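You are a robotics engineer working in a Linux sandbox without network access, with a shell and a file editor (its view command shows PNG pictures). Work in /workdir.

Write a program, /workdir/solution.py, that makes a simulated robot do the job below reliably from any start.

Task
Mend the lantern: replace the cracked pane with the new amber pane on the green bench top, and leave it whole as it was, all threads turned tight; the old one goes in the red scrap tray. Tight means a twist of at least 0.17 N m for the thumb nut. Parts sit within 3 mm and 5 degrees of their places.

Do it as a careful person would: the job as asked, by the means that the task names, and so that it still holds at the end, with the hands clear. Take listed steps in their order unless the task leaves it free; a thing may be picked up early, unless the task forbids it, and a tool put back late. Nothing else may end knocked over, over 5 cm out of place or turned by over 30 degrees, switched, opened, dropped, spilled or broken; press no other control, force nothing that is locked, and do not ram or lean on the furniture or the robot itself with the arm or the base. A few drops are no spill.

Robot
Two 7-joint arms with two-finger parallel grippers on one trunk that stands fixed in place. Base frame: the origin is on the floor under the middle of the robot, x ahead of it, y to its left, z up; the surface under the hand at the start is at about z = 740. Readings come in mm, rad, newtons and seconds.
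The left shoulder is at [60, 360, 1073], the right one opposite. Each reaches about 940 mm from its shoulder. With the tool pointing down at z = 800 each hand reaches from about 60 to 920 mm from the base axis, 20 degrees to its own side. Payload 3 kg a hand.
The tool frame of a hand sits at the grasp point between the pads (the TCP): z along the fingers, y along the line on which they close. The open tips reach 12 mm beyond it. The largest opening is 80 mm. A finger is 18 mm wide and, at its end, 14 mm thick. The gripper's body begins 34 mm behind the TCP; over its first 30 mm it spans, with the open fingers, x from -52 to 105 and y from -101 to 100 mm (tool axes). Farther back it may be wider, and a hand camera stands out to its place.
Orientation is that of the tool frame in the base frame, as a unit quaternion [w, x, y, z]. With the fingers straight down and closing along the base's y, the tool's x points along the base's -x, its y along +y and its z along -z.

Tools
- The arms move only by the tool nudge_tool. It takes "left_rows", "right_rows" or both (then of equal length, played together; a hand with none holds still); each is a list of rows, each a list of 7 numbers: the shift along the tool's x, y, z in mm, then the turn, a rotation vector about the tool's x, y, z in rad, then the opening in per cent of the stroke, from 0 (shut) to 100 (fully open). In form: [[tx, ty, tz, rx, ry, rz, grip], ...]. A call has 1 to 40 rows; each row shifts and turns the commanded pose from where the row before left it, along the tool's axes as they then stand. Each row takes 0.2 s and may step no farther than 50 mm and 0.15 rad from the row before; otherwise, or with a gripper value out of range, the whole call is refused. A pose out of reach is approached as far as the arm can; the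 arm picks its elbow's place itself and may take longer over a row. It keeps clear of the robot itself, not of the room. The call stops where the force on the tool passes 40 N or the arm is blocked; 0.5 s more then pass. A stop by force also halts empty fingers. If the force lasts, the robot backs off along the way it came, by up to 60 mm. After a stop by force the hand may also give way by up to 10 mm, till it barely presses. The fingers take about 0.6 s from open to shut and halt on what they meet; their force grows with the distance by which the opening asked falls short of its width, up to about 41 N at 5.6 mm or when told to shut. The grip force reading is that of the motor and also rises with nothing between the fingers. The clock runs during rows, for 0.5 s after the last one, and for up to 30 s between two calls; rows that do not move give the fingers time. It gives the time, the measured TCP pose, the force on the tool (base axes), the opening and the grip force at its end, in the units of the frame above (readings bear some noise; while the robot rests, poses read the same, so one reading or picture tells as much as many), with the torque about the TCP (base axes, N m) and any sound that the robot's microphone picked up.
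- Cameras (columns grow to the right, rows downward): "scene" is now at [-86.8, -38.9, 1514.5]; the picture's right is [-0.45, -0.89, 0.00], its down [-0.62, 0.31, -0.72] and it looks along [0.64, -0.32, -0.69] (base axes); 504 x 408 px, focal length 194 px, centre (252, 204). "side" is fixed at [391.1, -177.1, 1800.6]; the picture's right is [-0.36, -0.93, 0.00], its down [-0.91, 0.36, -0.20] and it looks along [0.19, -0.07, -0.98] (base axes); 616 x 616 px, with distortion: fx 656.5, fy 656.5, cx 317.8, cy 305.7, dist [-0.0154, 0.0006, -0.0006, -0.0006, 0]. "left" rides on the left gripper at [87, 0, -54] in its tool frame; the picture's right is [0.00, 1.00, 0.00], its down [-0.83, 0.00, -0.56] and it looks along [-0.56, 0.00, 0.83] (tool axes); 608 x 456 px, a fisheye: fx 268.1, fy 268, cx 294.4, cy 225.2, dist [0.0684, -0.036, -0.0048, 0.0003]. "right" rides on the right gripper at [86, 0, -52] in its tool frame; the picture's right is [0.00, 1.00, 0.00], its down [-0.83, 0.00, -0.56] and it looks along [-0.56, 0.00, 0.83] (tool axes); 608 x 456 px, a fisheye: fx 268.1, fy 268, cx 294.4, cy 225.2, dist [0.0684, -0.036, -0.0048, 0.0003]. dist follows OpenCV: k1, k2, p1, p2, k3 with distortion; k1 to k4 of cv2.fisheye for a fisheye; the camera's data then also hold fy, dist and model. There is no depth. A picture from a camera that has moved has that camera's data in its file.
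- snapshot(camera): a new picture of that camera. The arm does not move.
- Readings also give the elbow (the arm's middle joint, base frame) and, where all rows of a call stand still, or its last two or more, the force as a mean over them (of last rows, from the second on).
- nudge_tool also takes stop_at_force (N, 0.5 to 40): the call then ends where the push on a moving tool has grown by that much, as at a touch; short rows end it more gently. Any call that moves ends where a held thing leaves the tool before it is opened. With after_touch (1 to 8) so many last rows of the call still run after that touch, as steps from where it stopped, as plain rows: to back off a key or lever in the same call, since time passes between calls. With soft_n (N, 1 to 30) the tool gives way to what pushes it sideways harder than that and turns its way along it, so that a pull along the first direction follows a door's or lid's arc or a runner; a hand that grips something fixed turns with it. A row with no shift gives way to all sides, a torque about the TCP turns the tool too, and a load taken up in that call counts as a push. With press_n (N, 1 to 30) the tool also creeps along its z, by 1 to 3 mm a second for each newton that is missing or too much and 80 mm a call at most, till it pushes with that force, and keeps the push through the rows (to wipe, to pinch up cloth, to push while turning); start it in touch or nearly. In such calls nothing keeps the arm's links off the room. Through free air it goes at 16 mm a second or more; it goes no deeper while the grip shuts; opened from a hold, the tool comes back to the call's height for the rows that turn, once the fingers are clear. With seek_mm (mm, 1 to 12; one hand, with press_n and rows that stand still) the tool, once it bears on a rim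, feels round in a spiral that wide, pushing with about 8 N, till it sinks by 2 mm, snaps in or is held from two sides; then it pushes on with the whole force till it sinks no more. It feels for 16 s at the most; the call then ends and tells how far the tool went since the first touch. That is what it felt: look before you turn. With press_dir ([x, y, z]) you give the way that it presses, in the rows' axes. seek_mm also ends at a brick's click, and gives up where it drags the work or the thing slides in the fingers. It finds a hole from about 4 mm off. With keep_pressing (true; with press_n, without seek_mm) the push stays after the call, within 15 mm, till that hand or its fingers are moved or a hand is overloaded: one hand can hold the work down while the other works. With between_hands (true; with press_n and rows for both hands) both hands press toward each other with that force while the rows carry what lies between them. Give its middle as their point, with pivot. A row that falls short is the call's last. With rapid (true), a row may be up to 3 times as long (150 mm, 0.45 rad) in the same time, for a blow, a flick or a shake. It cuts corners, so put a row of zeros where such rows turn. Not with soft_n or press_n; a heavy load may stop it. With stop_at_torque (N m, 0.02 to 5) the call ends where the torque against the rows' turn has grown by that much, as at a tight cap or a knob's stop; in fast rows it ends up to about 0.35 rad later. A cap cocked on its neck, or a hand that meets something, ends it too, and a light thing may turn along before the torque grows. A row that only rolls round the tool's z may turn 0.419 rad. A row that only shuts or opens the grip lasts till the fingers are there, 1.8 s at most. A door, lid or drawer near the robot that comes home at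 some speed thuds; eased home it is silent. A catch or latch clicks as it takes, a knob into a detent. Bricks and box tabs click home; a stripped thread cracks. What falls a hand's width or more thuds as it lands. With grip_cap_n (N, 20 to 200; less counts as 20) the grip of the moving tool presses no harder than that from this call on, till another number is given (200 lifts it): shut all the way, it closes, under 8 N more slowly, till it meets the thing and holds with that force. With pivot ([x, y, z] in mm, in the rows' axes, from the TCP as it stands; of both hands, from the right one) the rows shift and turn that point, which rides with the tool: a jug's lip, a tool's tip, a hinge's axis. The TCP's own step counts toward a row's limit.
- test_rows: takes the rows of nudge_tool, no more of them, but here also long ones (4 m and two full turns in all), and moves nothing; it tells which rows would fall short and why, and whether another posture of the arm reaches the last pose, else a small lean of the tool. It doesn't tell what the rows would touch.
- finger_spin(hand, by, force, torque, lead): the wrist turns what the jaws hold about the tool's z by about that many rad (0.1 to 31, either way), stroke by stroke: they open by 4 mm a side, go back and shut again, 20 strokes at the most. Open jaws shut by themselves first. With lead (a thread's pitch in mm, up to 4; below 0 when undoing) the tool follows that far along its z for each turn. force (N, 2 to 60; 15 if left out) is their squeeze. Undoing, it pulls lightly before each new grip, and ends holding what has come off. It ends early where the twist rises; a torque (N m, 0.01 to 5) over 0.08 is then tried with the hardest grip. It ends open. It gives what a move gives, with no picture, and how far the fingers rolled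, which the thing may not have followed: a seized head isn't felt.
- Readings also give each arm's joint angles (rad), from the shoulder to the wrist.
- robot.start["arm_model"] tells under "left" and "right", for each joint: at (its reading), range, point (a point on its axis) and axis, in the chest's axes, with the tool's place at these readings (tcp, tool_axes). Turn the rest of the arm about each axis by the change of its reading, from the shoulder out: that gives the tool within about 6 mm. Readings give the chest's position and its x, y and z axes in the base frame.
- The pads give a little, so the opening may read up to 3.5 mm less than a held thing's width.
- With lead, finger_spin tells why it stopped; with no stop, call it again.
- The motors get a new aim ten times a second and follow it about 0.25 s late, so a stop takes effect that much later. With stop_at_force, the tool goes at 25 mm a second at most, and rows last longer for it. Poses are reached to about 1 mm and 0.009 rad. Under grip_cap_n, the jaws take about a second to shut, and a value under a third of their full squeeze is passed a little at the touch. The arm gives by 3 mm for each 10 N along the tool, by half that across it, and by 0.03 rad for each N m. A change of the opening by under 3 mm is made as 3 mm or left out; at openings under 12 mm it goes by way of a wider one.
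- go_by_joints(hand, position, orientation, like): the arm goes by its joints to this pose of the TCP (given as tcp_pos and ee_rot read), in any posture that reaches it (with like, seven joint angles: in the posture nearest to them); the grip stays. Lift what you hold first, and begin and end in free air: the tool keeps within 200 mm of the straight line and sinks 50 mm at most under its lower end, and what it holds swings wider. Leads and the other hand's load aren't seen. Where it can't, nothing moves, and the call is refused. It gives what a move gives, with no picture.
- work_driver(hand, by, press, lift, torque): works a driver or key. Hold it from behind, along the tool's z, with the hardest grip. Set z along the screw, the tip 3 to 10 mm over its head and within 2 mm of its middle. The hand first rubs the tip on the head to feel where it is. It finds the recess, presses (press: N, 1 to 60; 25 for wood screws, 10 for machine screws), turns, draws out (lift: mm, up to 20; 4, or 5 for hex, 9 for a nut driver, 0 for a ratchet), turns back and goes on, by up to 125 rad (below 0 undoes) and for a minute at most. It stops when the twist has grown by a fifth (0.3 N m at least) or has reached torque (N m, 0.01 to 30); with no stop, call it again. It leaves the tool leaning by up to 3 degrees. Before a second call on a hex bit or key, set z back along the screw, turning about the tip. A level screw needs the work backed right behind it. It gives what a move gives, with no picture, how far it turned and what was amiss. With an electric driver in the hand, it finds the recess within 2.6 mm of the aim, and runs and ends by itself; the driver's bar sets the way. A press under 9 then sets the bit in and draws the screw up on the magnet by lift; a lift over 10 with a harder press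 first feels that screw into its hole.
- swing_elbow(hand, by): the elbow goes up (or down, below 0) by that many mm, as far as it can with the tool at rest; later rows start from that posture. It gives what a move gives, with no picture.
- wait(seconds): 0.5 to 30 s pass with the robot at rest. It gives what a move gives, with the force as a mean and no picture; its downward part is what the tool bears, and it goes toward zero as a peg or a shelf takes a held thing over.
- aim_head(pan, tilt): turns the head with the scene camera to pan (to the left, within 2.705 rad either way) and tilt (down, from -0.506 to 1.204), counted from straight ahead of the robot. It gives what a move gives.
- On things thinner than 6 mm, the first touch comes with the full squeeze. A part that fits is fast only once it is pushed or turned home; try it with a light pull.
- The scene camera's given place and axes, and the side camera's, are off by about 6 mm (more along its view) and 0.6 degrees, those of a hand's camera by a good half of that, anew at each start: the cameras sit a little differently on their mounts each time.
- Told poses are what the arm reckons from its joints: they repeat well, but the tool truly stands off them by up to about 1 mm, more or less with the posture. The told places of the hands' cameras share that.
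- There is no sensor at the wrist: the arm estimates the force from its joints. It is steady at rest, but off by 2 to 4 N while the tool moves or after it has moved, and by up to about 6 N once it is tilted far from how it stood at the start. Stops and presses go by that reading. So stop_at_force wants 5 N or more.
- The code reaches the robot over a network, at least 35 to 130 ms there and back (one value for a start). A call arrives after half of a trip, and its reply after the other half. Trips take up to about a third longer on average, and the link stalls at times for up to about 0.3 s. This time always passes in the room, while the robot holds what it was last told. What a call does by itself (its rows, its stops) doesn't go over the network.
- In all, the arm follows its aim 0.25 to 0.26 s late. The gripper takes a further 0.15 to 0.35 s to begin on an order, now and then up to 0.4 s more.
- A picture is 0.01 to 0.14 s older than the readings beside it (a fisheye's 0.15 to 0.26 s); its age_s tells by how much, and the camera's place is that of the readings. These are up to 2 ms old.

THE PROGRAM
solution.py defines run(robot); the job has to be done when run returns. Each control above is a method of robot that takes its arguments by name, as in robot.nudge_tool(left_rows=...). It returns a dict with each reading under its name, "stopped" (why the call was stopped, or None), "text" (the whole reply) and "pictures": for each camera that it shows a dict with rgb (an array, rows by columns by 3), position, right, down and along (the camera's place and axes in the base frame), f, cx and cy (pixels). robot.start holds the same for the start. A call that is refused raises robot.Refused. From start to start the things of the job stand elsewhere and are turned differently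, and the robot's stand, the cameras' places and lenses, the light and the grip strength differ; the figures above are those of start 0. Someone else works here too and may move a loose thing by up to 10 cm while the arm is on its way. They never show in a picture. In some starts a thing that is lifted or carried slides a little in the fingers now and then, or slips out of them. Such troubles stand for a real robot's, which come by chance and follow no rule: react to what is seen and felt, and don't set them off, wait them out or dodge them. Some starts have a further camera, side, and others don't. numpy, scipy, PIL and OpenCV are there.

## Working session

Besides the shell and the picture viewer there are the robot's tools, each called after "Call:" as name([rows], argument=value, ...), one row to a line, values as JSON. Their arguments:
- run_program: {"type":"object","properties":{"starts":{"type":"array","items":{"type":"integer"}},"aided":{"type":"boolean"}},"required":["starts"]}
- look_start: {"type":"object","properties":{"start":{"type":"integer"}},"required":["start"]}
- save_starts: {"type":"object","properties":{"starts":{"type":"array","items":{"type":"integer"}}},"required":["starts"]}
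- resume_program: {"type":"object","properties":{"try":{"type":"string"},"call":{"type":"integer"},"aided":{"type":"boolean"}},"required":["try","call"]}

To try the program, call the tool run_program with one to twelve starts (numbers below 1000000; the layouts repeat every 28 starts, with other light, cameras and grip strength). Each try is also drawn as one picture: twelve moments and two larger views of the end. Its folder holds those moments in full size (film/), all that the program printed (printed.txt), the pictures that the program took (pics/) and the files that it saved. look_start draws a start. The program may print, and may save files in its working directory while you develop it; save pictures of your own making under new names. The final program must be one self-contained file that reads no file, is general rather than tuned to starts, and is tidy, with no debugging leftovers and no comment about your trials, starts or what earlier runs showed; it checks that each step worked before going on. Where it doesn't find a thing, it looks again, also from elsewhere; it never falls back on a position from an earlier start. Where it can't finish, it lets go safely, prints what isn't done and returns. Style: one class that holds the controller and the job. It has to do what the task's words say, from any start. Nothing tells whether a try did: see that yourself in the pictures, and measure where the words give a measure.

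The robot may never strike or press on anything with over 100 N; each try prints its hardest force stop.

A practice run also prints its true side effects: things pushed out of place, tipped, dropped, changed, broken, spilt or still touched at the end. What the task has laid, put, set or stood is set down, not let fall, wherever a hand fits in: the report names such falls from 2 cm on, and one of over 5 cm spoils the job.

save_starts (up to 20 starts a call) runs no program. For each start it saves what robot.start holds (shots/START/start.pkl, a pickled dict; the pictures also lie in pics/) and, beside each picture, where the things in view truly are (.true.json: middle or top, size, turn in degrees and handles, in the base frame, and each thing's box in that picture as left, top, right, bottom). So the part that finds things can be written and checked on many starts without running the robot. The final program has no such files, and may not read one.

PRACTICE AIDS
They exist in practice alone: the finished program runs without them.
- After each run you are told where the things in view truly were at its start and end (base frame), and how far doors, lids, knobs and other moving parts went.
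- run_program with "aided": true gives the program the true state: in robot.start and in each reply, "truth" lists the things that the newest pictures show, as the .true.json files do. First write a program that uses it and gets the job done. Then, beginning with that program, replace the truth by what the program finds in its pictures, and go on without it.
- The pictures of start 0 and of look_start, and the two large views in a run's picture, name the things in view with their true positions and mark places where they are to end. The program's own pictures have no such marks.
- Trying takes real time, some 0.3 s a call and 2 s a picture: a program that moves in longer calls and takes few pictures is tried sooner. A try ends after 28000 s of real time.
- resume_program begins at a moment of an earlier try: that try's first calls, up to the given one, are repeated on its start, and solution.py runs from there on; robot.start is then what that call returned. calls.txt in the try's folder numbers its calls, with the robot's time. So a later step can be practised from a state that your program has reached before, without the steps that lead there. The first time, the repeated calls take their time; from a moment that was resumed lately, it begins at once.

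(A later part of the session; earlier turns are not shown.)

```bash
cd /workdir && cat src/c_vision.py
```

```text
# --------------------------------------------------------------------------------- vision

FLAT = (20, 20, 0, 0, 0, 0.3)  # the play of a thing that stands on the bench
LOOSE = (10, 10, 8, 0.15, 0.15, 0.3)  # and of one that has fallen
SNUG = (0.5, 0.5, 0.5, 0.005, 0.005, 0.01)  # and of one that sits in its place
CELL = 4.0  # the grid of the map of the bench
INSET = 1.5  # how far inside a part's edges its colour is looked for


def make_view(picture, mount=np.eye(4), hidden_by=()):
    """A picture with its colours scaled to the bench top's, and the camera that took it."""
    rgb = picture["rgb"].astype(np.float32)
    soft = cv2.GaussianBlur(rgb, (0, 0), 1.5)[::3, ::3].reshape(-1, 3) + 1
    red, green, blue = np.log(soft).T
    bench = soft[(2 * green - red - blue > 0.3) & (green > red + 0.05) & (green > blue) & (soft[:, 1] > 40)]
    if len(bench) > 100:
        rgb *= PALETTE[0, 0] / np.median(bench[bench[:, 1] >= np.median(bench[:, 1])], 0)
    told = np.eye(4)
    told[:3] = np.stack([picture[k] for k in ("right", "down", "along", "position")], 1)
    rgb = cv2.GaussianBlur(rgb, (0, 0), 0.7)
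    yellow = 100 * (1 - (rgb[..., 2:] + 8) / (rgb[..., :2].max(-1, keepdims=True) + 8))
    return Record(rgb=rgb, channels=np.dstack([rgb, yellow]), told=told, T=told @ mount, hidden_by=list(hidden_by),
                  focal=np.array([picture["f"], picture.get("fy", picture["f"])]),
                  centre=np.array([picture["cx"], picture["cy"]]),
                  dist=picture["dist"] if picture.get("model") == "fisheye" else None)


def remounted(views, mount):
    """The views, with the camera sitting this far from where it is told to."""
    return [Record(**{**vars(view), "T": view.told @ mount}) for view in views]


def lens(view, angle):
    """How far from the centre, in focal lengths, a ray at this angle to the axis is imaged."""
    if view.dist is None:
        return np.tan(np.minimum(angle, 1.5))
    return angle * np.polyval([*view.dist[::-1], 1.0], np.minimum(angle, 1.3) ** 2)


def project(view, points, T=None):
    T = view.T if T is None else T
    local = (points - T[:3, 3]) @ T[:3, :3]
    radius = np.hypot(local[..., 0], local[..., 1]) + 1e-9
    scale = lens(view, np.arctan2(radius, local[..., 2])) / radius
    return local[..., :2] * scale[..., None] * view.focal + view.centre


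def rays_through(view, pixels):
    flat = (pixels - view.centre) / view.focal
    table = np.linspace(0, 1.45, 300)
    angle = np.interp(np.linalg.norm(flat, axis=-1), lens(view, table), table)[..., None]
    return np.concatenate([unit(flat) * np.sin(angle), np.cos(angle)], -1) @ view.T[:3, :3].T


def in_picture(view, pixels, margin=3):
    rows, columns = view.rgb.shape[:2]
    inside = ((pixels > margin) & (pixels < (columns - margin, rows - margin))).all(-1)
    if view.dist is not None:
        inside &= np.linalg.norm((pixels - view.centre) / view.focal, axis=-1) < 1.1
    return inside


def sample(image, pixels):
    pixels = pixels.astype(np.float32)
    return cv2.remap(image, pixels[..., 0], pixels[..., 1], cv2.INTER_LINEAR)


def cast(origin, rays, things):
    """For each ray the distance to the first solid, its material and whether its top is hit."""
    depth = np.full(len(rays), np.inf)
    material = np.zeros(len(rays), int)
    top = np.zeros(len(rays), bool)
    for item in things:
        start = carry_points(inverse(item.T), origin)
        ways = rays @ item.T[:3, :3] + 1e-12
        upward = np.abs(item.T[2, :3]) > 0.7
        for s in item.solids:
            o = start - s.middle
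            close = np.flatnonzero((ways @ o) ** 2 > o @ o - s.half @ s.half)
            way = ways[close]
            a, b = (-s.half - o) / way, (s.half - o) / way
            near, far = np.minimum(a, b), np.maximum(a, b)
            if s.round:
                square = (way[:, :2] ** 2).sum(1)
                middle = -(way[:, :2] @ o[:2]) / square
                spread = middle ** 2 - (o[:2] @ o[:2] - s.half[0] ** 2) / square
                spread = np.where(spread > 0, np.sqrt(np.abs(spread)), -1e6)
                near[:, :2], far[:, :2] = (middle - spread)[:, None], (middle + spread)[:, None]
            enter = near.max(1)
            hit = (enter < far.min(1)) & (enter > 0) & (enter < depth[close])
            at = close[hit]
            depth[at], material[at], top[at] = enter[hit], s.material, upward[near[hit].argmax(1)]
    return depth, material, top


def edge_points(solids, eye=np.zeros(3)):
    """Points along the solids' edges and outlines as seen from eye, and the edges' directions."""
    points, directions = [], []

    def line(middle, axis, half):
        count = max(2, int(half / 1.5))
        direction = np.eye(3)[axis]
        points.append(middle + np.outer((np.arange(count) + 0.5) / count * 2 - 1, direction * half))
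        directions.append(np.tile(direction, (count, 1)))

    for s in solids:
        if s.round:
            around = np.linspace(0, 2 * np.pi, int(8 + 3 * s.half[0]), endpoint=False)
            outward = np.stack([np.cos(around), np.sin(around), 0 * around], 1)
            toward = eye - s.middle
            graze = np.arccos(min(1.0, s.half[0] / (np.hypot(*toward[:2]) + 1e-9)))
            for sign in (-1, 1):
                points.append(s.middle + outward * s.half[0] + sign * s.half[2] * UP)
                directions.append(np.cross(UP, outward))
                line(s.middle + heading(bearing(toward) + sign * graze) * s.half[0], 2, s.half[2])
        else:
            for axis in range(3):
                for signs in ((0, 1, 1), (0, 1, -1), (0, -1, 1), (0, -1, -1)):
                    line(s.middle + np.roll(signs, axis) * s.half, axis, s.half[axis])
    return np.concatenate(points), np.concatenate(directions)


def find_edges(view, item, others, reach):
    """Look, up to reach pixels across each visible edge of the item, for the change of colour
    that is due there. Gives the model points, the pixels found, their normals and weights."""
    eye = view.T[:3, 3]
    points, directions = edge_points([s for s in item.solids if s.sharp], carry_points(inverse(item.T), eye))
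    world = carry_points(item.T, points)
    pixels = project(view, world)
    along = project(view, carry_points(item.T, points + directions)) - pixels
    normals = unit(along)[:, ::-1] * (1, -1)
    sides = np.concatenate([pixels - normals, pixels + normals])
    hits = cast(eye, rays_through(view, sides), [item, *others, *view.hidden_by])
    depth, material, top = (h.reshape(2, -1) for h in hits)
    distance = np.linalg.norm(world - eye, axis=1)
    own = cast(eye, unit(world - eye), [item, *others, *view.hidden_by])[0] > distance - 1.0
    # Brass mirrors its surroundings, so its outline is told by its yellowness alone.
    brass = np.diff((material == MATERIALS.index("brass")) * 100.0, axis=0).T
    change = np.hstack([np.diff(PALETTE[material, top.astype(int)], axis=0)[0] * (brass == 0), brass])
    keep = (own & np.isfinite(depth).any(0) & (np.linalg.norm(change, axis=1) > 25)
            & (material != MATERIALS.index("hand")).all(0) & in_picture(view, pixels, reach + 2))
    points, pixels, normals, change = points[keep], pixels[keep], normals[keep], unit(change[keep])
    if not keep.any():
        return points, pixels, normals, np.zeros(0)
    offsets = np.arange(-reach - 1.5, reach + 1.6, 0.5)
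    profile = (sample(view.channels, pixels[:, None] + normals[:, None] * offsets[:, None]) * change[:, None]).sum(-1)
    slope, offsets = profile[:, 4:] - profile[:, :-4], offsets[2:-2]
    peak = (slope[:, 1:-1] >= slope[:, :-2]) & (slope[:, 1:-1] > slope[:, 2:])
    merit = peak * np.sqrt(np.maximum(slope[:, 1:-1], 0)) / (1 + (offsets[1:-1] / reach) ** 2)
    best = merit.argmax(1) + 1
    before, here, after = (slope[np.arange(len(best)), best + k] for k in (-1, 0, 1))
    shift = offsets[best] + 0.25 * np.clip((after - before) / np.maximum(2 * here - before - after, 1e-6), -1, 1)
    weights = np.clip((here - 5) / 20, 0, 1) * (merit.max(1) > 0)
    return points, pixels + normals * shift[:, None], normals, weights


def fit(item, views, others=(), play=FLAT, reaches=(8, 5, 3, 2, 2), axes=None, mount_play=(0,) * 6):
    """Move the item, and with mount_play also the camera on its mount, till the edges agree.
    play is how far it may be off along and about level axes, or those given. Gives the pose, the
    mount, the share of the edges that were found where they are due, and their number."""
    axes = levelled(item.T) if axes is None else axes
    offset, mount = inverse(axes) @ item.T, inverse(views[0].told) @ views[0].T
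    spread = np.array([*play, *mount_play], float)
    if all(s.round for s in item.solids) and abs(offset[2, 2]) > 0.9:
        spread[5] = 0
    free = np.flatnonzero(spread)
    state = np.zeros(12)

    def placed(s):
        return axes @ pose(s[:3], s[3:6]) @ offset

    def misses(s, found):
        T, camera = placed(s), mount @ pose(s[6:9], s[9:])
        return np.concatenate([((project(v, carry_points(T, points), v.told @ camera) - pixels) * normals).sum(1)
                               for v, (points, pixels, normals, _) in zip(views, found)])

    for reach in reaches:
        found = [find_edges(view, thing(item.solids, placed(state)), others, reach) for view in views]
        weights = np.concatenate([f[3] for f in found])
        if (weights > 0).sum() < 8:
            return Record(T=item.T, mount=mount, share=0.0, count=0)
        for _ in range(3):
            miss = misses(state, found)
            slopes = np.stack([(misses(state + np.eye(12)[k] * spread[k] * 1e-3, found) - miss) * 1e3 for k in free], 1)
            trust = weights / (1 + (miss / (0.3 * reach)) ** 2)
            normal = slopes.T @ (slopes * trust[:, None]) + np.eye(len(free))
            state[free] -= spread[free] * np.linalg.solve(normal, slopes.T @ (trust * miss) + state[free] / spread[free])
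        views = remounted(views, mount @ pose(state[6:9], state[9:]))
    agreed = (np.abs(misses(state, found)) < 1.0) & (weights > 0)
    return Record(T=placed(state), mount=mount @ pose(state[6:9], state[9:]), share=agreed.mean(), count=int(agreed.sum()))


def likeness(view, material):
    """For each pixel 1 where it has the material's colour and -1 where it has not."""
    rgb = view.rgb + 8
    traits = np.log(rgb[..., 0] / rgb[..., 1]), np.log(rgb[..., 2] / rgb[..., 1]), view.rgb.mean(-1)
    inside = [(trait > low) & (trait < high) for trait, (low, high) in zip(traits, TINTS[material])]
    return np.all(inside, 0).astype(np.float32) * 2 - 1


def level_grid(middle, cells, step):
    """The points of a level square around middle, 2 * cells + 1 across."""
    ticks = np.arange(-cells, cells + 1) * step
    return middle + np.stack([*np.meshgrid(ticks, ticks), np.zeros((len(ticks),) * 2)], -1)


def visible(view, points, things=()):
    """Which of the points are in the picture, with nothing before them."""
    seen = in_picture(view, project(view, points))
    sight = points[seen] - view.T[:3, 3]
    seen[seen] = cast(view.T[:3, 3], unit(sight), [*view.hidden_by, *things])[0] > np.linalg.norm(sight, axis=1) - 3
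    return seen


def plan_view(view, material, grid, others=()):
    """The likeness to the material at each point of the grid; 0 where the point can't be seen."""
    return sample(likeness(view, material), project(view, grid)) * visible(view, grid, others)


def survey(views, material, grid, others):
    """The likeness to the material on the grid, as the mean of the views that see each point."""
    plans = np.array([plan_view(view, material, grid, others) for view in views])
    return (plans.sum(0) / np.maximum(np.count_nonzero(plans, 0), 1)).astype(np.float32)


def top_marks(solids, ground=None, rim=8.0):
    """A pattern for search: the tops of these solids have their colour and what lies around them
    has not. With ground, the height of the bench, there is bare bench around the whole."""
    ticks = np.arange(-110, 110.1, 2.0)
    points = np.stack(np.meshgrid(ticks, ticks), -1).reshape(-1, 2)

    def outside(group):
        return np.min([np.linalg.norm(points - s.middle[:2], axis=1) - s.half[0] if s.round
                       else (np.abs(points - s.middle[:2]) - s.half[:2]).max(1) for s in group], 0)

    marks = []
    for material, level in sorted({(s.material, s.middle[2] + s.half[2]) for s in solids}):
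        beyond = outside([s for s in solids if (s.material, s.middle[2] + s.half[2]) == (material, level)])
        marks += [(MATERIALS[material], level, points[(beyond < 0) & (beyond > -2 * rim)], 1),
                  (MATERIALS[material], level, points[(beyond > 1.5) & (beyond < 1.5 + rim)], -1)]
    if ground is not None:
        beyond = outside(solids)
        marks.append(("bench", ground, points[(beyond > rim) & (beyond < 3 * rim)], 1))
    return marks


def leaflet_marks():
    """A pattern for search: the white margins of the leaflet's front, and the bench before it."""
    def row(along, height, ahead=0.0):
        return np.stack([along, np.full(len(along), -68 + 0.268 * height - ahead)], 1)

    whole, ends, past = np.linspace(-205, 205, 60), np.r_[-207:-200:3, 201:208:3], np.r_[-226:-213:3, 214:227:3]
    return [("paper", 4, row(whole, 4), 1), ("bench", 0, row(whole, 0, 6), 1), ("bench", 4, row(whole, 4), -1),
            ("paper", 283, row(whole, 283), 1),
            *[("paper", h, row(along, h), sign) for h in (40, 120) for along, sign in ((ends, 1), (past, -1))]]


def search(views, marks, around, radius, yaws, others=(), step=2.5, count=3):
    """The best places for a pattern near the point around, whose z is the height of the part's
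    foot. marks holds (material, height, points, 1 for is or -1 for is not). Gives (score, pose)."""
    extent = int(max(np.linalg.norm(points, axis=1).max() for _, _, points, _ in marks) / step) + 1
    cells = int(radius / step) + extent
    maps = {(material, level): survey(views, material, level_grid(around + level * UP, cells, step), others)
            for material, level in {mark[:2] for mark in marks}}
    scores = []
    for yaw in yaws:
        kernels = {key: np.zeros((2 * extent + 1,) * 2, np.float32) for key in maps}
        for material, level, points, sign in marks:
            at = np.round(points @ upright(0, 0, 0, yaw)[:2, :2].T / step).astype(int) + extent
            np.add.at(kernels[material, level], (at[:, 1], at[:, 0]), sign / len(points) / len(marks))
        scores.append(sum(cv2.matchTemplate(maps[key], kernels[key], cv2.TM_CCORR) for key in maps))
    scores, best = np.array(scores), []
    for _ in range(count):
        k, row, column = np.unravel_index(scores.argmax(), scores.shape)
        x, y = around[:2] + (np.array([column, row]) + extent - cells) * step
        best.append((float(scores[k, row, column]), upright(x, y, around[2], yaws[k])))
        scores[:, max(0, row - 8):row + 9, max(0, column - 8):column + 9] = -1
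    return best


def tally(views, solids, things, points):
    """For each point in space the mean vote of the views that see it: 1 if the solids' material shows
    there, -1 if what is known to lie behind it does, and 0 if it may be either or neither."""
    total = 0
    for view in views:
        eye, (rows, columns) = view.T[:3, 3], view.rgb.shape[:2]
        pixels = np.stack(np.meshgrid(np.arange(0, columns, 2), np.arange(0, rows, 2)), -1).reshape(-1, 2)
        depth, behind, _ = cast(eye, rays_through(view, pixels), [*things, *view.hidden_by])
        looks = [likeness(view, name)[::2, ::2].ravel() if name in TINTS else 1 for name in MATERIALS]
        backdrop = np.where(np.isfinite(depth), np.choose(behind, looks), 1)
        votes = (looks[solids[0].material] - backdrop) / 2 * in_picture(view, pixels)
        at = np.round(np.clip(project(view, points), 0, pixels[-1]) / 2).astype(int) @ (1, (columns + 1) // 2)
        total += votes[at] * (np.linalg.norm(points - eye, axis=-1) < depth[at])
    return total / len(views)


def sightings(views, solids, things, around, step=7.0):
    """The places over the bench where several views agree on a stray part like this, the likeliest first."""
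    space = np.array([level_grid(np.array([*around[:2], z]), 60, step) for z in BENCH + np.arange(3, 170, step)])
    agreed = np.maximum(tally(views, solids, things, space) - 1 / len(views), 0)
    mass, places = gaussian_filter(agreed, size_of(solids) / 4 / step, mode="constant"), []
    while len(places) < 3 and mass.max() > 0.002:
        places.append(space[np.unravel_index(mass.argmax(), mass.shape)])
        mass[np.linalg.norm(space - places[-1], axis=-1) < size_of(solids)] = 0
    return places


def tumbled_poses(views, solids, things, place):
    """For each range of tilt the pose near place, not sunk into the bench, that the views' votes favour."""
    size, (points, weights) = size_of(solids), probes(solids)
    step, corner, inner = size / 50, place - 0.8 * size, points[weights > 0]
    votes = gaussian_filter(tally(views, solids, things, corner + step * np.moveaxis(np.indices((81,) * 3), 0, -1)), 0.8)

    def placed(states):
        turns = Rotation.from_euler("zyz", states[3:].T).as_matrix()
        origins = place + states[:3].T - turns @ inner.mean(0)
        origins[:, 2] = np.maximum(origins[:, 2], BENCH + INSET - (turns[:, 2] @ inner.T).min(1))
        return turns, origins

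    def doubt(states):
        turns, origins = placed(states)
        cells = np.round(((turns @ points.T).T + (origins - corner).T) / step).astype(int).swapaxes(0, 1)
        return -weights @ votes[tuple(np.clip(cells, 0, 80))]

    shifts, around = [(-8 - size / 4, 8 + size / 4)] * 3, (-np.pi, np.pi)
    best = [differential_evolution(doubt, [*shifts, around, (tilt - 0.2, tilt + 0.2), around], maxiter=50, popsize=25,
                                   tol=0, seed=0, polish=False, vectorized=True, updating="deferred").x
            for tilt in np.linspace(0, np.pi, 9)]
    return [pose(origin, Rotation.from_matrix(turn).as_rotvec()) for turn, origin in zip(*placed(np.transpose(best)))]


def hole_evidence(views, item, holes, things):
    """How well dark dots show at those of the item's spots that are holes (1), and at none of the others (-1)."""
    signs = []
    for spot, sign in holes:
        patch = carry_points(item.T, level_grid(np.array(spot), 5, 1.0))
        for view in views:
            if abs(unit(view.T[:3, 3] - patch[5, 5]) @ item.T[:3, 2]) > 0.4 and visible(view, patch, [item, *things]).all():
                shade = sample(view.rgb, project(view, patch)).sum(-1)
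                signs.append(sign * (0.65 - shade[2:-2, 2:-2].min() / np.median(shade)))
    return np.mean(signs or 0)


def crack_share(view, T, things):
    """How much of the face of the pane at T is crossed by pale lines; -1 if it isn't seen well."""
    toward = unit(carry_points(inverse(T), view.T[:3, 3]) - PANE[0].middle)
    x, z = np.meshgrid(np.arange(-36, 36.1, 1.0), np.arange(14, 74.1, 1.0))
    points = carry_points(T, np.stack([x, np.full_like(x, 2.5 * np.sign(toward[1])), z], -1))
    seen = cv2.erode(visible(view, points, things).astype(np.uint8), np.ones((7, 7))) > 0
    if abs(toward[1]) < 0.45 or seen.mean() < 0.45:
        return -1.0
    blue = cv2.GaussianBlur(sample(view.rgb, project(view, points))[..., 2], (0, 0), 0.8)
    return (cv2.morphologyEx(blue, cv2.MORPH_TOPHAT, np.ones((11, 11)))[seen] > 10).mean()


def pane_shift(view, T):
    """How far a pane that is seen edge-on stands from T along its length, by where its foot ends."""
    side = np.sign(carry_points(inverse(T), view.T[:3, 3])[0])
    along = np.arange(26.5, 66.6, 0.25)
    red, green, _ = sample(view.rgb, project(view, carry_points(T, np.outer(side * along, (1, 0, 0))))[None])[0].T
    return side * (along[2 + np.argmax((red - green)[:-4] - (red - green)[4:])] - 46.5)


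def distance_to(item, points):
    """For each point its distance from the item; below 0 inside it."""
    local = carry_points(inverse(item.T), points)
    least = np.full(len(local), np.inf)
    for s in item.solids:
        beyond = np.abs(local - s.middle) - s.half
        if s.round:
            beyond = np.stack([np.linalg.norm((local - s.middle)[:, :2], axis=1) - s.half[0], beyond[:, 2]], 1)
        least = np.minimum(least, np.linalg.norm(np.maximum(beyond, 0), axis=1) + np.minimum(beyond.max(1), 0))
    return least


def outline(things):
    """Points on the things' edges, about 9 mm apart."""
    return np.concatenate([carry_points(item.T, edge_points(item.solids)[0][::3]) for item in things])


def probes(solids):
    """Points just inside the solids' edges, where their colour is due, and just outside, where it is not.
    Their weights add up to 1 and to -0.5."""
    item, groups = thing(solids, np.eye(4)), []
    for by in (-INSET, 2 + size_of(solids) / 40):
        points = outline([thing([Record(**{**vars(s), "half": s.half + by}) for s in solids], item.T)])
        groups.append(points[distance_to(item, points) / by > 0.9])
    inner, outer = groups
    return np.concatenate(groups), np.r_[np.full(len(inner), 1 / len(inner)), np.full(len(outer), -0.5 / len(outer))]


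def size_of(solids):
    """The diagonal of the box round the solids."""
    return np.linalg.norm(np.ptp(outline([thing(solids, np.eye(4))]), axis=0))


def footprint(item, corner):
    """The polygon that the item covers on a map whose first cell lies at corner."""
    return cv2.convexHull(np.round((outline([item]) - corner)[:, :2] / CELL).astype(np.int32))
```

```bash
cd /workdir && cat src/d_job.py
```

```text
# ---------------------------------------------------------------------------------- the job

ROLLS = (-3.63, 2.05)  # what the last joint can do, counted from where the camera faces the shoulder
EASY_ROLLS = (-3.1, 1.6)  # what it can do wherever the elbow is
STRETCH = (250.0, 716.0)  # how far the wrist may be from the shoulder
GIVE = 0.35  # how far the arm yields along the tool for each newton
PITCH, THREAD = 1.0, 6.0  # a nut's rise per turn, and how far it is screwed on
NUT_GRIP = 15.5  # the height of the TCP over a nut's underside
TIGHT = 0.17  # N m
PULL = 0.1  # the last of a nut's way goes in turns this short
QUARTERS = np.arange(4) * np.pi / 2
MOUNT_PLAY = (4, 4, 8, 0.01, 0.01, 0.01)

MAX_LEAN = 0.87  # how far the hand may lean from straight down
ALL_ROUND, HALF_ROUND = np.arange(0, 2 * np.pi, 0.25), np.arange(0, np.pi, 0.1)


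def tipped(grasps, tips):
    """The grasps turned about the line on which the fingers close; above 0 the camera's side goes up."""
    return [G @ pose(turn=(0, tip, 0)) for G in grasps for tip in tips]


def ever_more_tipped(grasps):
    """Lists of the grasps tipped ever farther; less so toward the camera, which would meet the bench."""
    return [tipped(grasps, (tip, -0.65 * tip)) for tip in np.arange(0, 3.6, 0.1)]


def endwise(middle):
    """Grasps from all round on the two ends of a part."""
    return [upright(0, 0, middle, yaw) @ pose(turn=(side * np.pi / 2, 0, 0)) for yaw in ALL_ROUND for side in (-1, 1)]


def across_bar(sides, y, z, places):
    """Grasps from above across a bar that runs along x, at these places on it."""
    return [upright(0, 0, 0, side) @ tool_down((x, y, z), yaw) for side in sides for x in places for yaw in (0, np.pi)]


def stud_holes(*heights):
    return [((x, y, z), np.sign(x * y)) for x in (-WALL, WALL) for y in (-WALL, WALL) for z in heights]


def turned_about(point, turn):
    return pose(point, turn) @ pose(np.negative(point))


# What is known of each kind of part:
#   width, opening: how wide it is where it is held, and how far the fingers open to go round it
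#   depth: how far it rises before it is free of its seat
#   period, flip: the turns after which it looks the same; mimic: the one after which it nearly does
#   marks, holes: the pattern that it is sought by, and its spots with a hole (1) or without (-1)
#   grasps: the tool's usual poses on it
#   awkward, rises: lists of further ones, the better first, and how much higher the fingers may be set
KINDS = {
    "nut": dict(solids=NUT, width=24.0, opening=36.0, depth=8.0,
                period=0.25, flip=np.eye(4), mimic=turned_about((0, 0, 12), (np.pi, 0, 0)),
                marks=top_marks(NUT[:1], 0), holes=[((0, 0, 0), 1), ((0, 0, 22), -1)],
                grasps=[tool_down((0, 0, NUT_GRIP), yaw) for yaw in ALL_ROUND],
                awkward=[*ever_more_tipped([tool_down((0, 0, 14.5), yaw) for yaw in ALL_ROUND]), endwise(11)],
                rises=(0, 5, 10)),
    "roof": dict(solids=ROOF, width=27.0, opening=50.0, depth=20.0,
                 period=np.pi / 2, flip=np.eye(4), mimic=upright(0, 0, 0, np.pi / 2),
                 marks=top_marks(ROOF[:1], 0), holes=stud_holes(6),
                 grasps=[tool_down((0, 0, 42), yaw) for yaw in QUARTERS],
                 awkward=ever_more_tipped([tool_down((0, 0, 42), yaw) for yaw in ALL_ROUND]), rises=(0, 5)),
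    "frame": dict(solids=FRAME, width=24.0, opening=42.0, depth=34.0,
                  period=np.pi / 2, flip=turned_about((0, 0, 7), unit(np.array([1, 1, 0])) * np.pi),
                  mimic=upright(0, 0, 0, np.pi / 2), marks=top_marks(FRAME, 0), holes=stud_holes(0, 14),
                  grasps=across_bar(QUARTERS, -WALL, 14, [0]),
                  awkward=ever_more_tipped(across_bar(QUARTERS, -WALL, 13, (-20, 0, 20))), rises=(0, 4)),
    "pane": dict(solids=PANE, width=5.0, opening=22.0, depth=88.0,
                 period=np.pi, flip=turned_about(PANE[0].middle, (np.pi, 0, 0)),
                 mimic=turned_about(PANE[0].middle, (0, np.pi / 2, 0)), marks=top_marks(PANE + RACK, -8), holes=[],
                 grasps=across_bar([0], 0, PANE_TOP - 8, [0]),
                 awkward=[tipped(across_bar([0], 0, PANE_TOP - 10, (-33, -22, -12, 12, 22, 33)), np.arange(-0.85, 0.86, 0.05))],
                 rises=(0,)),
}


def new_part(kind, name, home=None):
    """A part that is seated at home, its pose in the lantern, or else is at T: stood there, or fallen."""
    return Record(**KINDS[kind], kind=kind, name=name, home=home, seated=home is not None, fallen=False, T=None, spot=None)


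class Astray(RuntimeError):
    """A part has left the fingers, or isn't where it was put."""

    def __init__(self, part, how):
        super().__init__(f"{part.name} {how}")
        self.part = part


class LanternMender:
    def __init__(self, robot):
        self.robot, self.state = robot, robot.start
        self.use("right")
        self.mount = np.eye(4)  # where the hand's camera truly sits, from where it is told to
        self.held, self.hold = None, None  # the part in the hand, and its pose in the tool frame
        self.nuts = [new_part("nut", "a thumb nut", upright(x, y, SEAT["nut"], 0)) for x, y in STUDS]
        self.roof = new_part("roof", "the roof", upright(0, 0, SEAT["roof"], 0))
        self.frame = new_part("frame", "the frame", upright(0, 0, SEAT["frame"], 0))
        self.panes = [new_part("pane", "a pane", upright(0, 0, 0, yaw) @ pose((0, -WALL, SEAT["pane"])))
                      for yaw in QUARTERS]
        self.new_pane = new_part("pane", "the new pane")
        self.new_pane.solids = PANE + RACK  # till it is lifted, the two are sought as one
        self.parts = [*self.nuts, self.roof, self.frame, *self.panes, self.new_pane]
        self.lantern = thing(BODY, None, kind="lantern", name="the lantern", period=np.pi)
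        self.tray = thing(TRAY, None, kind="tray", name="the scrap tray", period=np.pi,
                          marks=top_marks([solid("red", (-85, 85), (-75, 75), (0, 25))], 0))
        self.rack, self.fixtures = thing(RACK, None), []
        self.old_pane = self.bench = self.cells = self.bare = self.leeway = None
        self.assemble()

    # ------------------------------------------------------------------------------ the arm

    def use(self, hand):
        self.hand, self.side = hand, 1 if hand == "right" else -1
        self.shoulder = np.add(self.robot.start["chest position"], self.robot.start["arm_model"][hand]["point"][0])
        self.aim, self.opening = self.tool(), min(80.0, self.read("gripper_width"))

    def read(self, name):
        return self.state[f"{self.hand}_{name}"]

    def tool(self):
        w, x, y, z = self.read("ee_rot")
        return pose(self.read("tcp_pos"), Rotation.from_quat([x, y, z, w]).as_rotvec())

    def rows(self, poses, openings):
        """The rows that lead from the present aim through these poses, as the tools' argument."""
        rows = [[*(inverse(A) @ B)[:3, 3], *turn_between(A, B), opening / 0.8]
                for A, B, opening in zip([self.aim, *poses], poses, openings)]
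        return {f"{self.hand}_rows": np.round(rows, 6).tolist()}

    def play(self, poses, openings=None, **options):
        """Run one row for each pose, with these openings or the present one. True if nothing stopped them."""
        openings = openings or [self.opening] * len(poses)
        for first in range(0, len(poses), 40):
            last = min(first + 40, len(poses))
            self.state = self.robot.nudge_tool(**self.rows(poses[first:last], openings[first:last]), **options)
            self.aim, self.opening = poses[last - 1], openings[last - 1]
            if self.state["stopped"] or "seek_mm" in options:
                self.aim = self.tool()
            if "press_n" in options and not self.state["stopped"]:
                self.aim = at_height(self.aim, self.tool()[2, 3] - GIVE * options["press_n"])
            if self.held and self.read("gripper_width") < self.held.width - 3.6:
                raise Astray(self.held, "slipped out of the fingers")
            if self.state["stopped"]:
                return False
        return True

    def set_opening(self, width):
        self.play([self.aim], [width])

    def heed_reading(self):
        """In free air, take half of what the tool lacks of its aim for a lasting error."""
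        self.aim = self.aim @ pose((inverse(self.aim) @ self.tool())[:3, 3] / 2, turn_between(self.aim, self.tool()) / 2)

    def wrist(self, T):
        out = T[:3, 3] - self.shoulder
        return T[:3, 3] - 207 * T[:3, 2] - 88 * unit(out - T[:3, 2] * (out @ T[:3, 2]))

    def yaw_for(self, place, roll):
        return bearing(place - self.shoulder) + np.pi - self.side * roll

    def attitude(self, T):
        """The hand's lean from straight down, as a rotation vector, and the roll of its last joint."""
        lean = unit(np.cross(-UP, T[:3, 2])) * lean_of(T)
        roll = self.side * (self.yaw_for(T[:3, 3], 0) - yaw_of(pose(turn=-lean) @ T))
        return lean, wrapped(roll - np.mean(ROLLS)) + np.mean(ROLLS)

    def stretch(self, T):
        return np.linalg.norm(self.wrist(T) - self.shoulder)

    def reaches(self, T):
        """Whether the arm gets there. Far out, the elbow has no choice and the whole roll can be used."""
        least, most = ROLLS if self.stretch(T) > 550 else EASY_ROLLS
        return lean_of(T) < MAX_LEAN and STRETCH[0] < self.stretch(T) < STRETCH[1] and least <= self.attitude(T)[1] <= most

    def can_follow(self, goal):
        """Whether the robot says that the arm can go from where it is to goal. Asked for leaning poses only."""
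        if lean_of(goal) < 0.2:
            return True
        poses = self.line(self.aim, goal)
        poses = poses[::-(len(poses) // 40 + 1)][::-1]
        return "fall short" not in self.robot.test_rows(**self.rows(poses, [self.opening] * len(poses)))["text"]

    def line(self, A, B, step=40.0):
        """The poses of a straight move, rolling the way that the last joint can follow."""
        ends = []
        for T in (A, B):
            lean, roll = self.attitude(T)
            ends.append(np.array([*T[:3, 3], *lean, self.yaw_for(T[:3, 3], roll)]))
        change = ends[1] - ends[0]
        count = max(np.linalg.norm(change[:3]) / step, (np.linalg.norm(change[3:6]) + abs(change[6])) / 0.14)
        return [pose(s[:3], s[3:6]) @ tool_down((0, 0, 0), s[6]) for s in np.linspace(*ends, int(count) + 2)[1:]]

    def move(self, goal, step=40.0, rest=0, **options):
        return self.play(self.line(self.aim, goal, step) + [goal] * rest, **options)

    def align(self, goal):
        """Go exactly to a pose close by, through free air."""
        for _ in range(3):
            self.move(goal, step=15, rest=1)
            self.heed_reading()
            if gap(self.tool(), goal) < 0.7:
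                break

    def descend(self, goal, step=2.0):
        """Go gently down to goal, or till the hand bears on something. Tells how far it stays above."""
        for _ in range(6):
            before = self.tool()[2, 3]
            if self.move(goal, step, stop_at_force=6) or not goal[2, 3] + 2 < self.tool()[2, 3] < before - 1:
                break
        return self.tool()[2, 3] - goal[2, 3]

    # ------------------------------------------------------------------------ finding a way

    def assemble(self):
        """Bring the lantern's model, and the pattern it is sought by, up to date with its parts."""
        def solids(parts, count=None):
            return [s for part in parts if part.seated for s in moved(part.solids[:count], part.home)]

        self.lantern.solids = BODY + solids(self.parts)
        topmost = (solids([self.roof, *self.nuts], 1) or solids([self.frame])
                   or BODY[:1] + POSTS + solids(self.parts))
        self.lantern.marks = top_marks(topmost)

    def where(self, part):
        return self.lantern.T @ part.home if part.seated else part.T

    def parked(self, part):
        """Whether the part stands upright and flat on the bench."""
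        return not part.seated and part.T[2, 3] + tilt_of(part.T) * size_of(part.solids) / 2 < BENCH + 4

    def things(self, but=None):
        """All that is known to stand on the bench."""
        loose = [part for part in self.parts if not part.seated and part is not self.held]
        return [item for item in (self.lantern, self.tray, self.rack, *self.fixtures, *loose)
                if item is not but and item.T is not None]

    def rooms(self, poses, width=None, things=None):
        """For each pose of the tool, how far hand and forearm stay off the things and the bench.
        With width, the fingers at that opening count too, and so does the part that they hold."""
        things = self.things() if things is None else things
        moving = [thing(HAND, np.eye(4))]
        if width is not None:
            moving += [thing(fingers(width), np.eye(4))] + ([thing(self.held.solids, self.hold)] if self.held else [])
        fixed, own = outline(things), outline(moving)
        for T in poses:
            points, theirs = carry_points(T, own), carry_points(inverse(T), fixed)
            forearm = self.wrist(T) + np.outer(np.arange(0, 300, 20), unit(self.shoulder - self.wrist(T)))
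            yield min(points[:, 2].min() - BENCH, *(distance_to(item, theirs).min() for item in moving),
                      *(distance_to(item, points).min() for item in things),
                      *(distance_to(item, forearm).min() - 60 for item in things))

    def route(self, goal):
        """The poses of the lowest way to goal that keeps clear of everything, if there is one."""
        start = self.aim
        margin = min(20, *self.rooms([start, goal], self.opening)) - 1.5
        routes = [[start, goal]] if gap(start, goal) < 40 else []
        for first, back in ((0, 0), (0, 100), (100, 100)):
            for level in BENCH + np.arange(80, 420, 30):
                leave, arrive = (at_height(T, max(level, T[2, 3], goal[2, 3])) for T in (start, goal))
                ways = ((leave, first), (leave, back), (arrive, back), (arrive, first))
                routes.append([start, *(shifted(T, by * heading(bearing(self.shoulder - T[:3, 3]))) for T, by in ways), goal])
        for route in routes:
            legs = [(A, B) for A, B in zip(route, route[1:]) if not np.allclose(A, B)]
            probes = [T for leg in legs for T in self.line(*leg, step=20)]
            if (all(STRETCH[0] - 25 < self.stretch(T) < STRETCH[1] + 4 for T in probes)
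                    and all(room > margin for room in self.rooms(probes, self.opening))):
                return [T for A, B in legs for T in self.line(A, B) + [B]] + [goal] * 3
        return None

    def follow(self, route):
        """Run along the route. True if the tool got to its end."""
        if not self.play(route):
            raise RuntimeError("the arm met something on its way")
        lack = inverse(self.tool()) @ route[-1]
        if np.linalg.norm(lack[:3, 3]) > 8 or np.linalg.norm(turn_between(self.tool(), route[-1])) > 0.05:
            self.aim = self.tool()
            return False
        self.heed_reading()
        return True

    def travel(self, goal):
        route = self.route(goal)
        if route is None or not self.follow(route):
            raise RuntimeError("the arm can't get to where it has to go")

    def usable(self, poses, margin=15.0, width=None):
        """Those of the poses that are in reach and leave the hand this much room."""
        poses = [T for T in poses if self.reaches(T)]
        return [T for T, room in zip(poses, self.rooms(poses, width)) if room > margin]
```

```bash
cd /workdir && cat src/e_job.py
```

```text
    def best_of(self, options, margin=2.5):
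        """The key of the option whose tool poses are all in reach, with most room and least strain."""
        options = [(key, poses) for key, poses in options if all(map(self.reaches, poses))]
        rooms = self.rooms([T for _, poses in options for T in poses])
        ranked = []
        for key, poses in options:
            room = min([next(rooms) for _ in poses])
            strain = max(3 * abs(self.attitude(T)[1]) + 40 * lean_of(T) + 0.5 * max(0, self.stretch(T) - 690) for T in poses)
            if room > margin:
                ranked.append((strain - min(room, 20) + 0.01 * len(ranked), key, poses))
        ranked.sort(key=lambda entry: entry[0])
        return next((key for _, key, poses in ranked[:12] if all(map(self.can_follow, poses))), None)

    def carry_pose(self, T, period, margin=2.5, lie=np.eye(4)):
        """The tool's pose that has the held part at T, or turned from there by some periods."""
        poses = [T @ upright(0, 0, 0, yaw) @ lie @ inverse(self.hold) for yaw in np.arange(0, 6.28, period)]
        return self.best_of([(tool, [tool, raised(tool, 60)]) for tool in poses], margin)

    # ------------------------------------------------------------------------------ looking

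    def view_of(self, picture):
        hidden_by = [thing(PALM + fingers(self.read("gripper_width")), self.tool())]
        if self.held:
            hidden_by.append(thing(self.held.solids, self.tool() @ self.hold))
        return make_view(picture, self.mount, hidden_by)

    def look(self):
        return self.view_of(self.robot.snapshot(camera=self.hand)["pictures"][self.hand])

    def tour(self, places):
        """The views from those of the places to which there is a way, one by one."""
        for route in filter(None, map(self.route, places)):
            self.follow(route)
            yield self.look()

    def guesses(self, item, views, around, radius):
        """Where these views may show the item upright, around a point at the height of its foot."""
        first = -item.period / 2 + (0 if item.T is None else yaw_of(item.T))
        places = search(views, item.marks, around, radius, first + np.arange(0, item.period, 0.1), self.things(but=item))
        return [T for score, T in places if score > 0.6 * places[0][0] > 0.12]

    def is_twin(self, item, T):
        """Whether what looks like the item at T is the other nut."""
        return any(gap(T, self.where(nut)) < 15 for nut in self.nuts if nut is not item and item.solids is NUT)

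    def best_fit(self, item, views, guesses):
        """The best of the fits that begin at these poses, leaving out those onto a twin of the item."""
        fits = [fit(thing(item.solids, T), views, self.things(but=item)) for T in guesses]
        return max((found for found in fits if found.count > 15 and not self.is_twin(item, found.T)),
                   key=lambda found: found.share * found.count, default=Record(share=0.0, count=0))

    def pick_out(self, item, views, around, radius):
        """Give the item the pose in which these views show it. False if they don't."""
        found = self.best_fit(item, views, self.guesses(item, views, around, radius))
        if found.share > 0.35:
            item.T = found.T
        return found.share > 0.35

    def lookouts(self, place, height):
        """Poses at this height, or higher if need be, from which the camera sees a place from each side."""
        aside = (170, -170) if self.held and self.held.kind in ("roof", "frame") else (0, 100, -100)
        for roll in (0, 1.4, -1.5, -2.9):
            above = tool_down((*place[:2], BENCH + height), self.yaw_for(place, roll))
            poses = [above @ pose((back, across, -up)) for up in (0, 60, 120) for back in (30, 120) for across in aside]
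            yield from self.usable(poses, width=self.opening)[:1]

    def find(self, item, last):
        """Look for a thing that is no longer at the place last: all round there, and then farther off."""
        for around in (last, *(last + 250 * heading(yaw) for yaw in QUARTERS)):
            views, foot = list(self.tour(self.lookouts(around, 300))), np.array([*around[:2], BENCH])
            if views and (self.track_down(item, views, foot) if item.kind in KINDS else self.pick_out(item, views, foot, 330)):
                return
        raise RuntimeError(f"{item.name} can't be found")

    def track_down(self, part, views, around):
        """Have a close look at what may be a stray part in these views. True once its pose is known."""
        part.solids, part.T = KINDS[part.kind]["solids"], None
        found = fit(self.lantern, views, self.things(but=self.lantern), reaches=(12, 8, 5, 3, 2, 2))
        if found.share > 0.4:  # the part may have knocked it aside
            self.lantern.T = found.T
        for place in sightings(views, part.solids, [self.bench, *self.things()], around):
            close = list(self.tour(self.lookouts(place, place[2] - BENCH + 80 + size_of(part.solids) / 2)))
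            if len(close) > 1 and self.make_out(part, close, place):
                return True
        return False

    def sits_in_place(self, part, views, least=0.4):
        """Whether these views show the part's edges where they are due when it sits in the lantern."""
        return fit(thing(part.solids, self.lantern.T @ part.home), views, self.things(), SNUG, (3, 2, 2)).share > least

    def make_out(self, part, views, place):
        """Give a part that may have come to rest in any way the pose in which these views show it."""
        others, (points, weights) = self.things(), probes(part.solids)
        guesses = tumbled_poses(views, part.solids, [self.bench, *others], place)
        fits = [fit(thing(part.solids, T), views, others, LOOSE) for guess in guesses for T in (guess, guess @ part.mimic)]
        votes = tally(views, part.solids, [self.bench, *others], np.array([carry_points(found.T, points) for found in fits]))
        likely = [(vote + found.share + hole_evidence(views, thing(part.solids, found.T), part.holes, others), found)
                  for vote, found in zip(votes @ weights, fits)
                  if vote > 0.3 and found.share > max(0.25, 1.2 - vote) and not self.is_twin(part, found.T)]
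        best = max(likely, key=lambda entry: entry[0], default=(0, None))[1]
        part.seated = part.kind != "nut" and self.sits_in_place(part, views, 0.4 if part.kind == "pane" or not best else 0.8 * best.share)
        if best and not part.seated:
            part.T = max(best.T, best.T @ part.flip, key=lambda T: T[2, 2])
            part.fallen = part.kind == "pane" or not self.parked(part)
            if self.parked(part):
                part.T = at_height(levelled(part.T), BENCH)
        self.assemble()
        return part.seated or part.T is not None

    def locate(self, item, view=None):
        """Fix a thing's pose from where the hand is. True if it was still about where it had been."""
        last, views = item.T, [view or self.look()]
        found = fit(item, views, self.things(but=item))
        if found.share < 0.55:
            elsewhere = self.best_fit(item, views, self.guesses(item, views, last[:3, 3], 120))
            found = max(found, elsewhere, key=lambda other: other.share)
        if found.share < 0.4 or found.count < 25:
            self.find(item, last[:3, 3])
            return False
        item.T = found.T
        return gap(item.T, last) < 6 and abs(turn_between(item.T, last)[2]) < 0.1

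    def check_hold(self, view):
        """See how the part sits in the fingers: as it was grasped, unless it has clearly slid down."""
        tool, bare = self.tool(), Record(**{**vars(view), "hidden_by": view.hidden_by[:1]})
        part = view.hidden_by[1]
        if self.held.kind == "pane":  # it is seen edge-on, which tells too little
            return
        stiff = self.held.kind != "nut"
        found = fit(part, [bare], self.things(), (1.5, 0.3, 0.5, *np.multiply(stiff, (0.008, 0.01, 0.02))), (5, 3, 2, 2), tool)
        slid = max((fit(thing(part.solids, raised(part.T, -by)), [bare], self.things(),
                        (2, 0.3, 2, *np.multiply(stiff, (0.03, 0.05, 0.02))), (8, 5, 3, 2, 2), tool)
                    for by in (0, 4, 8, 12)), key=lambda other: other.share)
        found = slid if slid.share > found.share + 0.15 else found
        if found.share > 0.35:
            part.T, self.hold = found.T, inverse(tool) @ found.T

    def tray_holds_pane(self):
        """Whether a good part of a pane shows on the floor of the tray."""
        floor = carry_points(self.tray.T, level_grid(9 * UP, 18, CELL))
        if any((plan_view(view, "amber", floor, [self.tray]) > 0).sum() * CELL ** 2 > 0.4 * 93 * PANE_TOP
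               for view in self.tour(self.lookouts(self.tray.T[:3, 3], 200))):
            self.fixtures.append(thing(SCRAP, self.tray.T))
            return True
        return False

    # ------------------------------------------------------------------------- taking stock

    def spot_lantern(self, lookout):
        """Seek the lantern with both hands' cameras, and take the nearer arm for the job.
        lookout is where the hands go for it, as (x, y to their own side, roll), if anywhere."""
        seen, self.mount = [], np.eye(4)
        for hand in ("left", "right"):
            self.use(hand)
            if lookout:
                place = np.array([lookout[0], -self.side * lookout[1], BENCH + 410])
                self.move(at_height(self.aim, place[2]))
                self.move(tool_down(place, self.yaw_for(place, lookout[2])), rest=4)
            around = np.array([self.aim[0, 3] + 100, self.aim[1, 3], BENCH])
            seen += search([self.look()], self.lantern.marks, around, 400, HALF_ROUND, step=4, count=1)
        score, T = max(seen, key=lambda entry: entry[0])
        if score < 0.4:
            return False
        self.lantern.T = T
        idle, busy = ("right", "left") if T[1, 3] > 0 else ("left", "right")
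        for hand in (idle, busy):
            self.use(hand)
            self.opening = 80.0
            self.move(at_height(self.aim, BENCH + 400))
            if hand == idle:
                self.move(tool_down((300, -430 * self.side, BENCH + 410), np.pi))
        return True

    def survey_bench(self):
        """Look over the bench from high up and fix the lantern roughly. Gives the views, if that works."""
        middle, views = self.lantern.T[:3, 3], []
        for roll, shift in ((0, (90, -200)), (0, (90, 200)), (0, (30, 0)), (-2.9, (0, 0))):
            self.move(tool_down(middle + 370 * UP, self.yaw_for(middle, roll)) @ pose((*shift, 0)), rest=4)
            views.append(self.look())
        # The last two views are from opposite sides, so a camera that sits askew errs in opposite ways.
        A, B = (search([view], self.lantern.marks, middle, 150, HALF_ROUND, count=1)[0][1] for view in views[2:])
        between = upright(*(A[:3, 3] + B[:3, 3]) / 2, yaw_of(A))
        found = fit(thing(self.lantern.solids, between), views[2:], reaches=(8, 5, 3, 3), mount_play=MOUNT_PLAY)
        if found.share < 0.5:
            return None
        self.lantern.T, self.mount = found.T, found.mount
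        self.map_bench(remounted(views, self.mount))
        return views

    def map_bench(self, views):
        """Note where the views show bare bench, the wall that rises from its back edge, and the leaflet."""
        self.cells = level_grid(self.lantern.T[:3, 3], 150, CELL)
        seen = np.max([plan_view(view, "bench", self.cells) for view in views], 0) > 0.5
        self.bare = cv2.morphologyEx(seen.astype(np.uint8), cv2.MORPH_CLOSE, np.ones((3, 3)))
        inner = self.cells[cv2.erode(self.bare, np.ones((7, 7))) > 0]
        middle, sides, angle = cv2.minAreaRect(inner[:, :2].astype(np.float32))
        back = heading(np.radians(angle) + np.pi / 2 * (sides[0] > sides[1]))
        back *= np.sign(back[:2] @ middle)
        depth, length = np.sort(sides) / 2 + 3 * CELL
        self.bench = thing([solid("bench", (-length, length), (-depth, depth), (-30, 0))],
                           upright(*middle, BENCH, bearing(back) - np.pi / 2))
        self.fixtures = [thing(ROOM_WALL, self.bench.T @ pose((0, depth, 0)))]
        around, facing = self.lantern.T[:3, 3], yaw_of(self.bench.T)
        for radius, play, step in ((400, 1.0, 4), (20, 0.08, 2)):
            yaws = facing + play * np.linspace(-1, 1, 11 + int(30 * play))
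            (score, T), = search(views[:4], leaflet_marks(), around, radius, yaws, [self.lantern], step, 1)
            around, facing = T[:3, 3], yaw_of(T)
        if score > 0.4:
            self.fixtures += [thing(BOARD, T @ board) for board in BOARDS]

    def side_lookouts(self):
        """For each pane a pose, if there is one, from which the camera sees it from outside."""
        middle, places = self.lantern.T[:3, 3], []
        for pane in self.panes:
            outward = bearing(self.where(pane)[:3, 3] - middle)
            poses = [tool_down(middle + 170 * UP + far * heading(outward + aside), outward + turn) @ pose((-87, 0, 0))
                     for far in (217, 185, 155) for aside in (0, 0.4, -0.4) for turn in (0, 0.45, -0.45, 0.9, -0.9)]
            places += self.usable(poses, width=self.opening)[:1]
        return places

    def calibrate(self):
        """Look at the lantern from all round, which also tells how the camera sits on the hand.
        Gives the views, if they all agree."""
        middle = self.lantern.T[:3, 3]
        above = [tool_down(middle + height * UP, self.yaw_for(middle, roll))
                 for height, roll in ((280, -3.0), (200, -2.9), (200, -1.5), (200, 1.3))]
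        places = self.usable(above, width=self.opening) + self.side_lookouts()
        views = list(self.tour(sorted(places, key=lambda T: self.attitude(T)[1])))
        if len(views) < 4:
            return None
        found = fit(self.lantern, views, reaches=(12, 8, 8, 5, 3, 2, 2), mount_play=MOUNT_PLAY)
        self.lantern.T, self.mount = found.T, found.mount
        views = remounted(views, self.mount)
        shares = [fit(self.lantern, [view], play=(0.1, 0.1, 0, 0, 0, 0), reaches=(2,)).share for view in views]
        return views if min(shares) > 0.35 else None

    def spot_crack(self, views):
        """Take as the old pane the one that shows pale lines, or else the only one that can't be seen."""
        shares = np.array([max(crack_share(view, self.where(pane), [self.lantern]) for view in views)
                           for pane in self.panes])
        second, most = np.sort(shares)[-2:]
        if most > 0.08 and most > 2 * second:
            self.old_pane = self.panes[shares.argmax()]
        elif most < 0.06 and (shares < 0).sum() == 1:
            self.old_pane = self.panes[shares.argmin()]
        else:
            return False
        self.old_pane.name, self.new_pane.home = "the cracked pane", self.old_pane.home
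        return True

    def pick_out_around(self, item, views, height):
        """Find a thing on the bench near the lantern; if these views don't show it, in new ones."""
        around = self.lantern.T[:3, 3] + height * UP
        if self.pick_out(item, views, around, 450):
            return
        for yaw in np.arange(0, 2 * np.pi, np.pi / 3):
            views = list(self.tour(self.lookouts(around + 200 * heading(yaw), 360)))
            if views and self.pick_out(item, views, around + 200 * heading(yaw), 300):
                return
        raise RuntimeError(f"{item.name} can't be found")

    def take_stock(self):
        for lookout in (None, (450, 150, 0), (550, 350, 0), (450, 150, -2.9)):
            high = self.spot_lantern(lookout) and self.survey_bench()
            close = high and self.calibrate()
            if close and self.spot_crack(close):
                break
        else:
            raise RuntimeError("the lantern and its cracked pane can't be made out")
        high = remounted(high, self.mount)
        self.map_bench(high + close)
        self.pick_out_around(self.tray, high, 0)
        self.pick_out_around(self.new_pane, high, 8)
        self.rack.T, self.lantern.period = self.new_pane.T, np.pi / 2  # no thing is ever turned round far
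        self.plan_parking()
```

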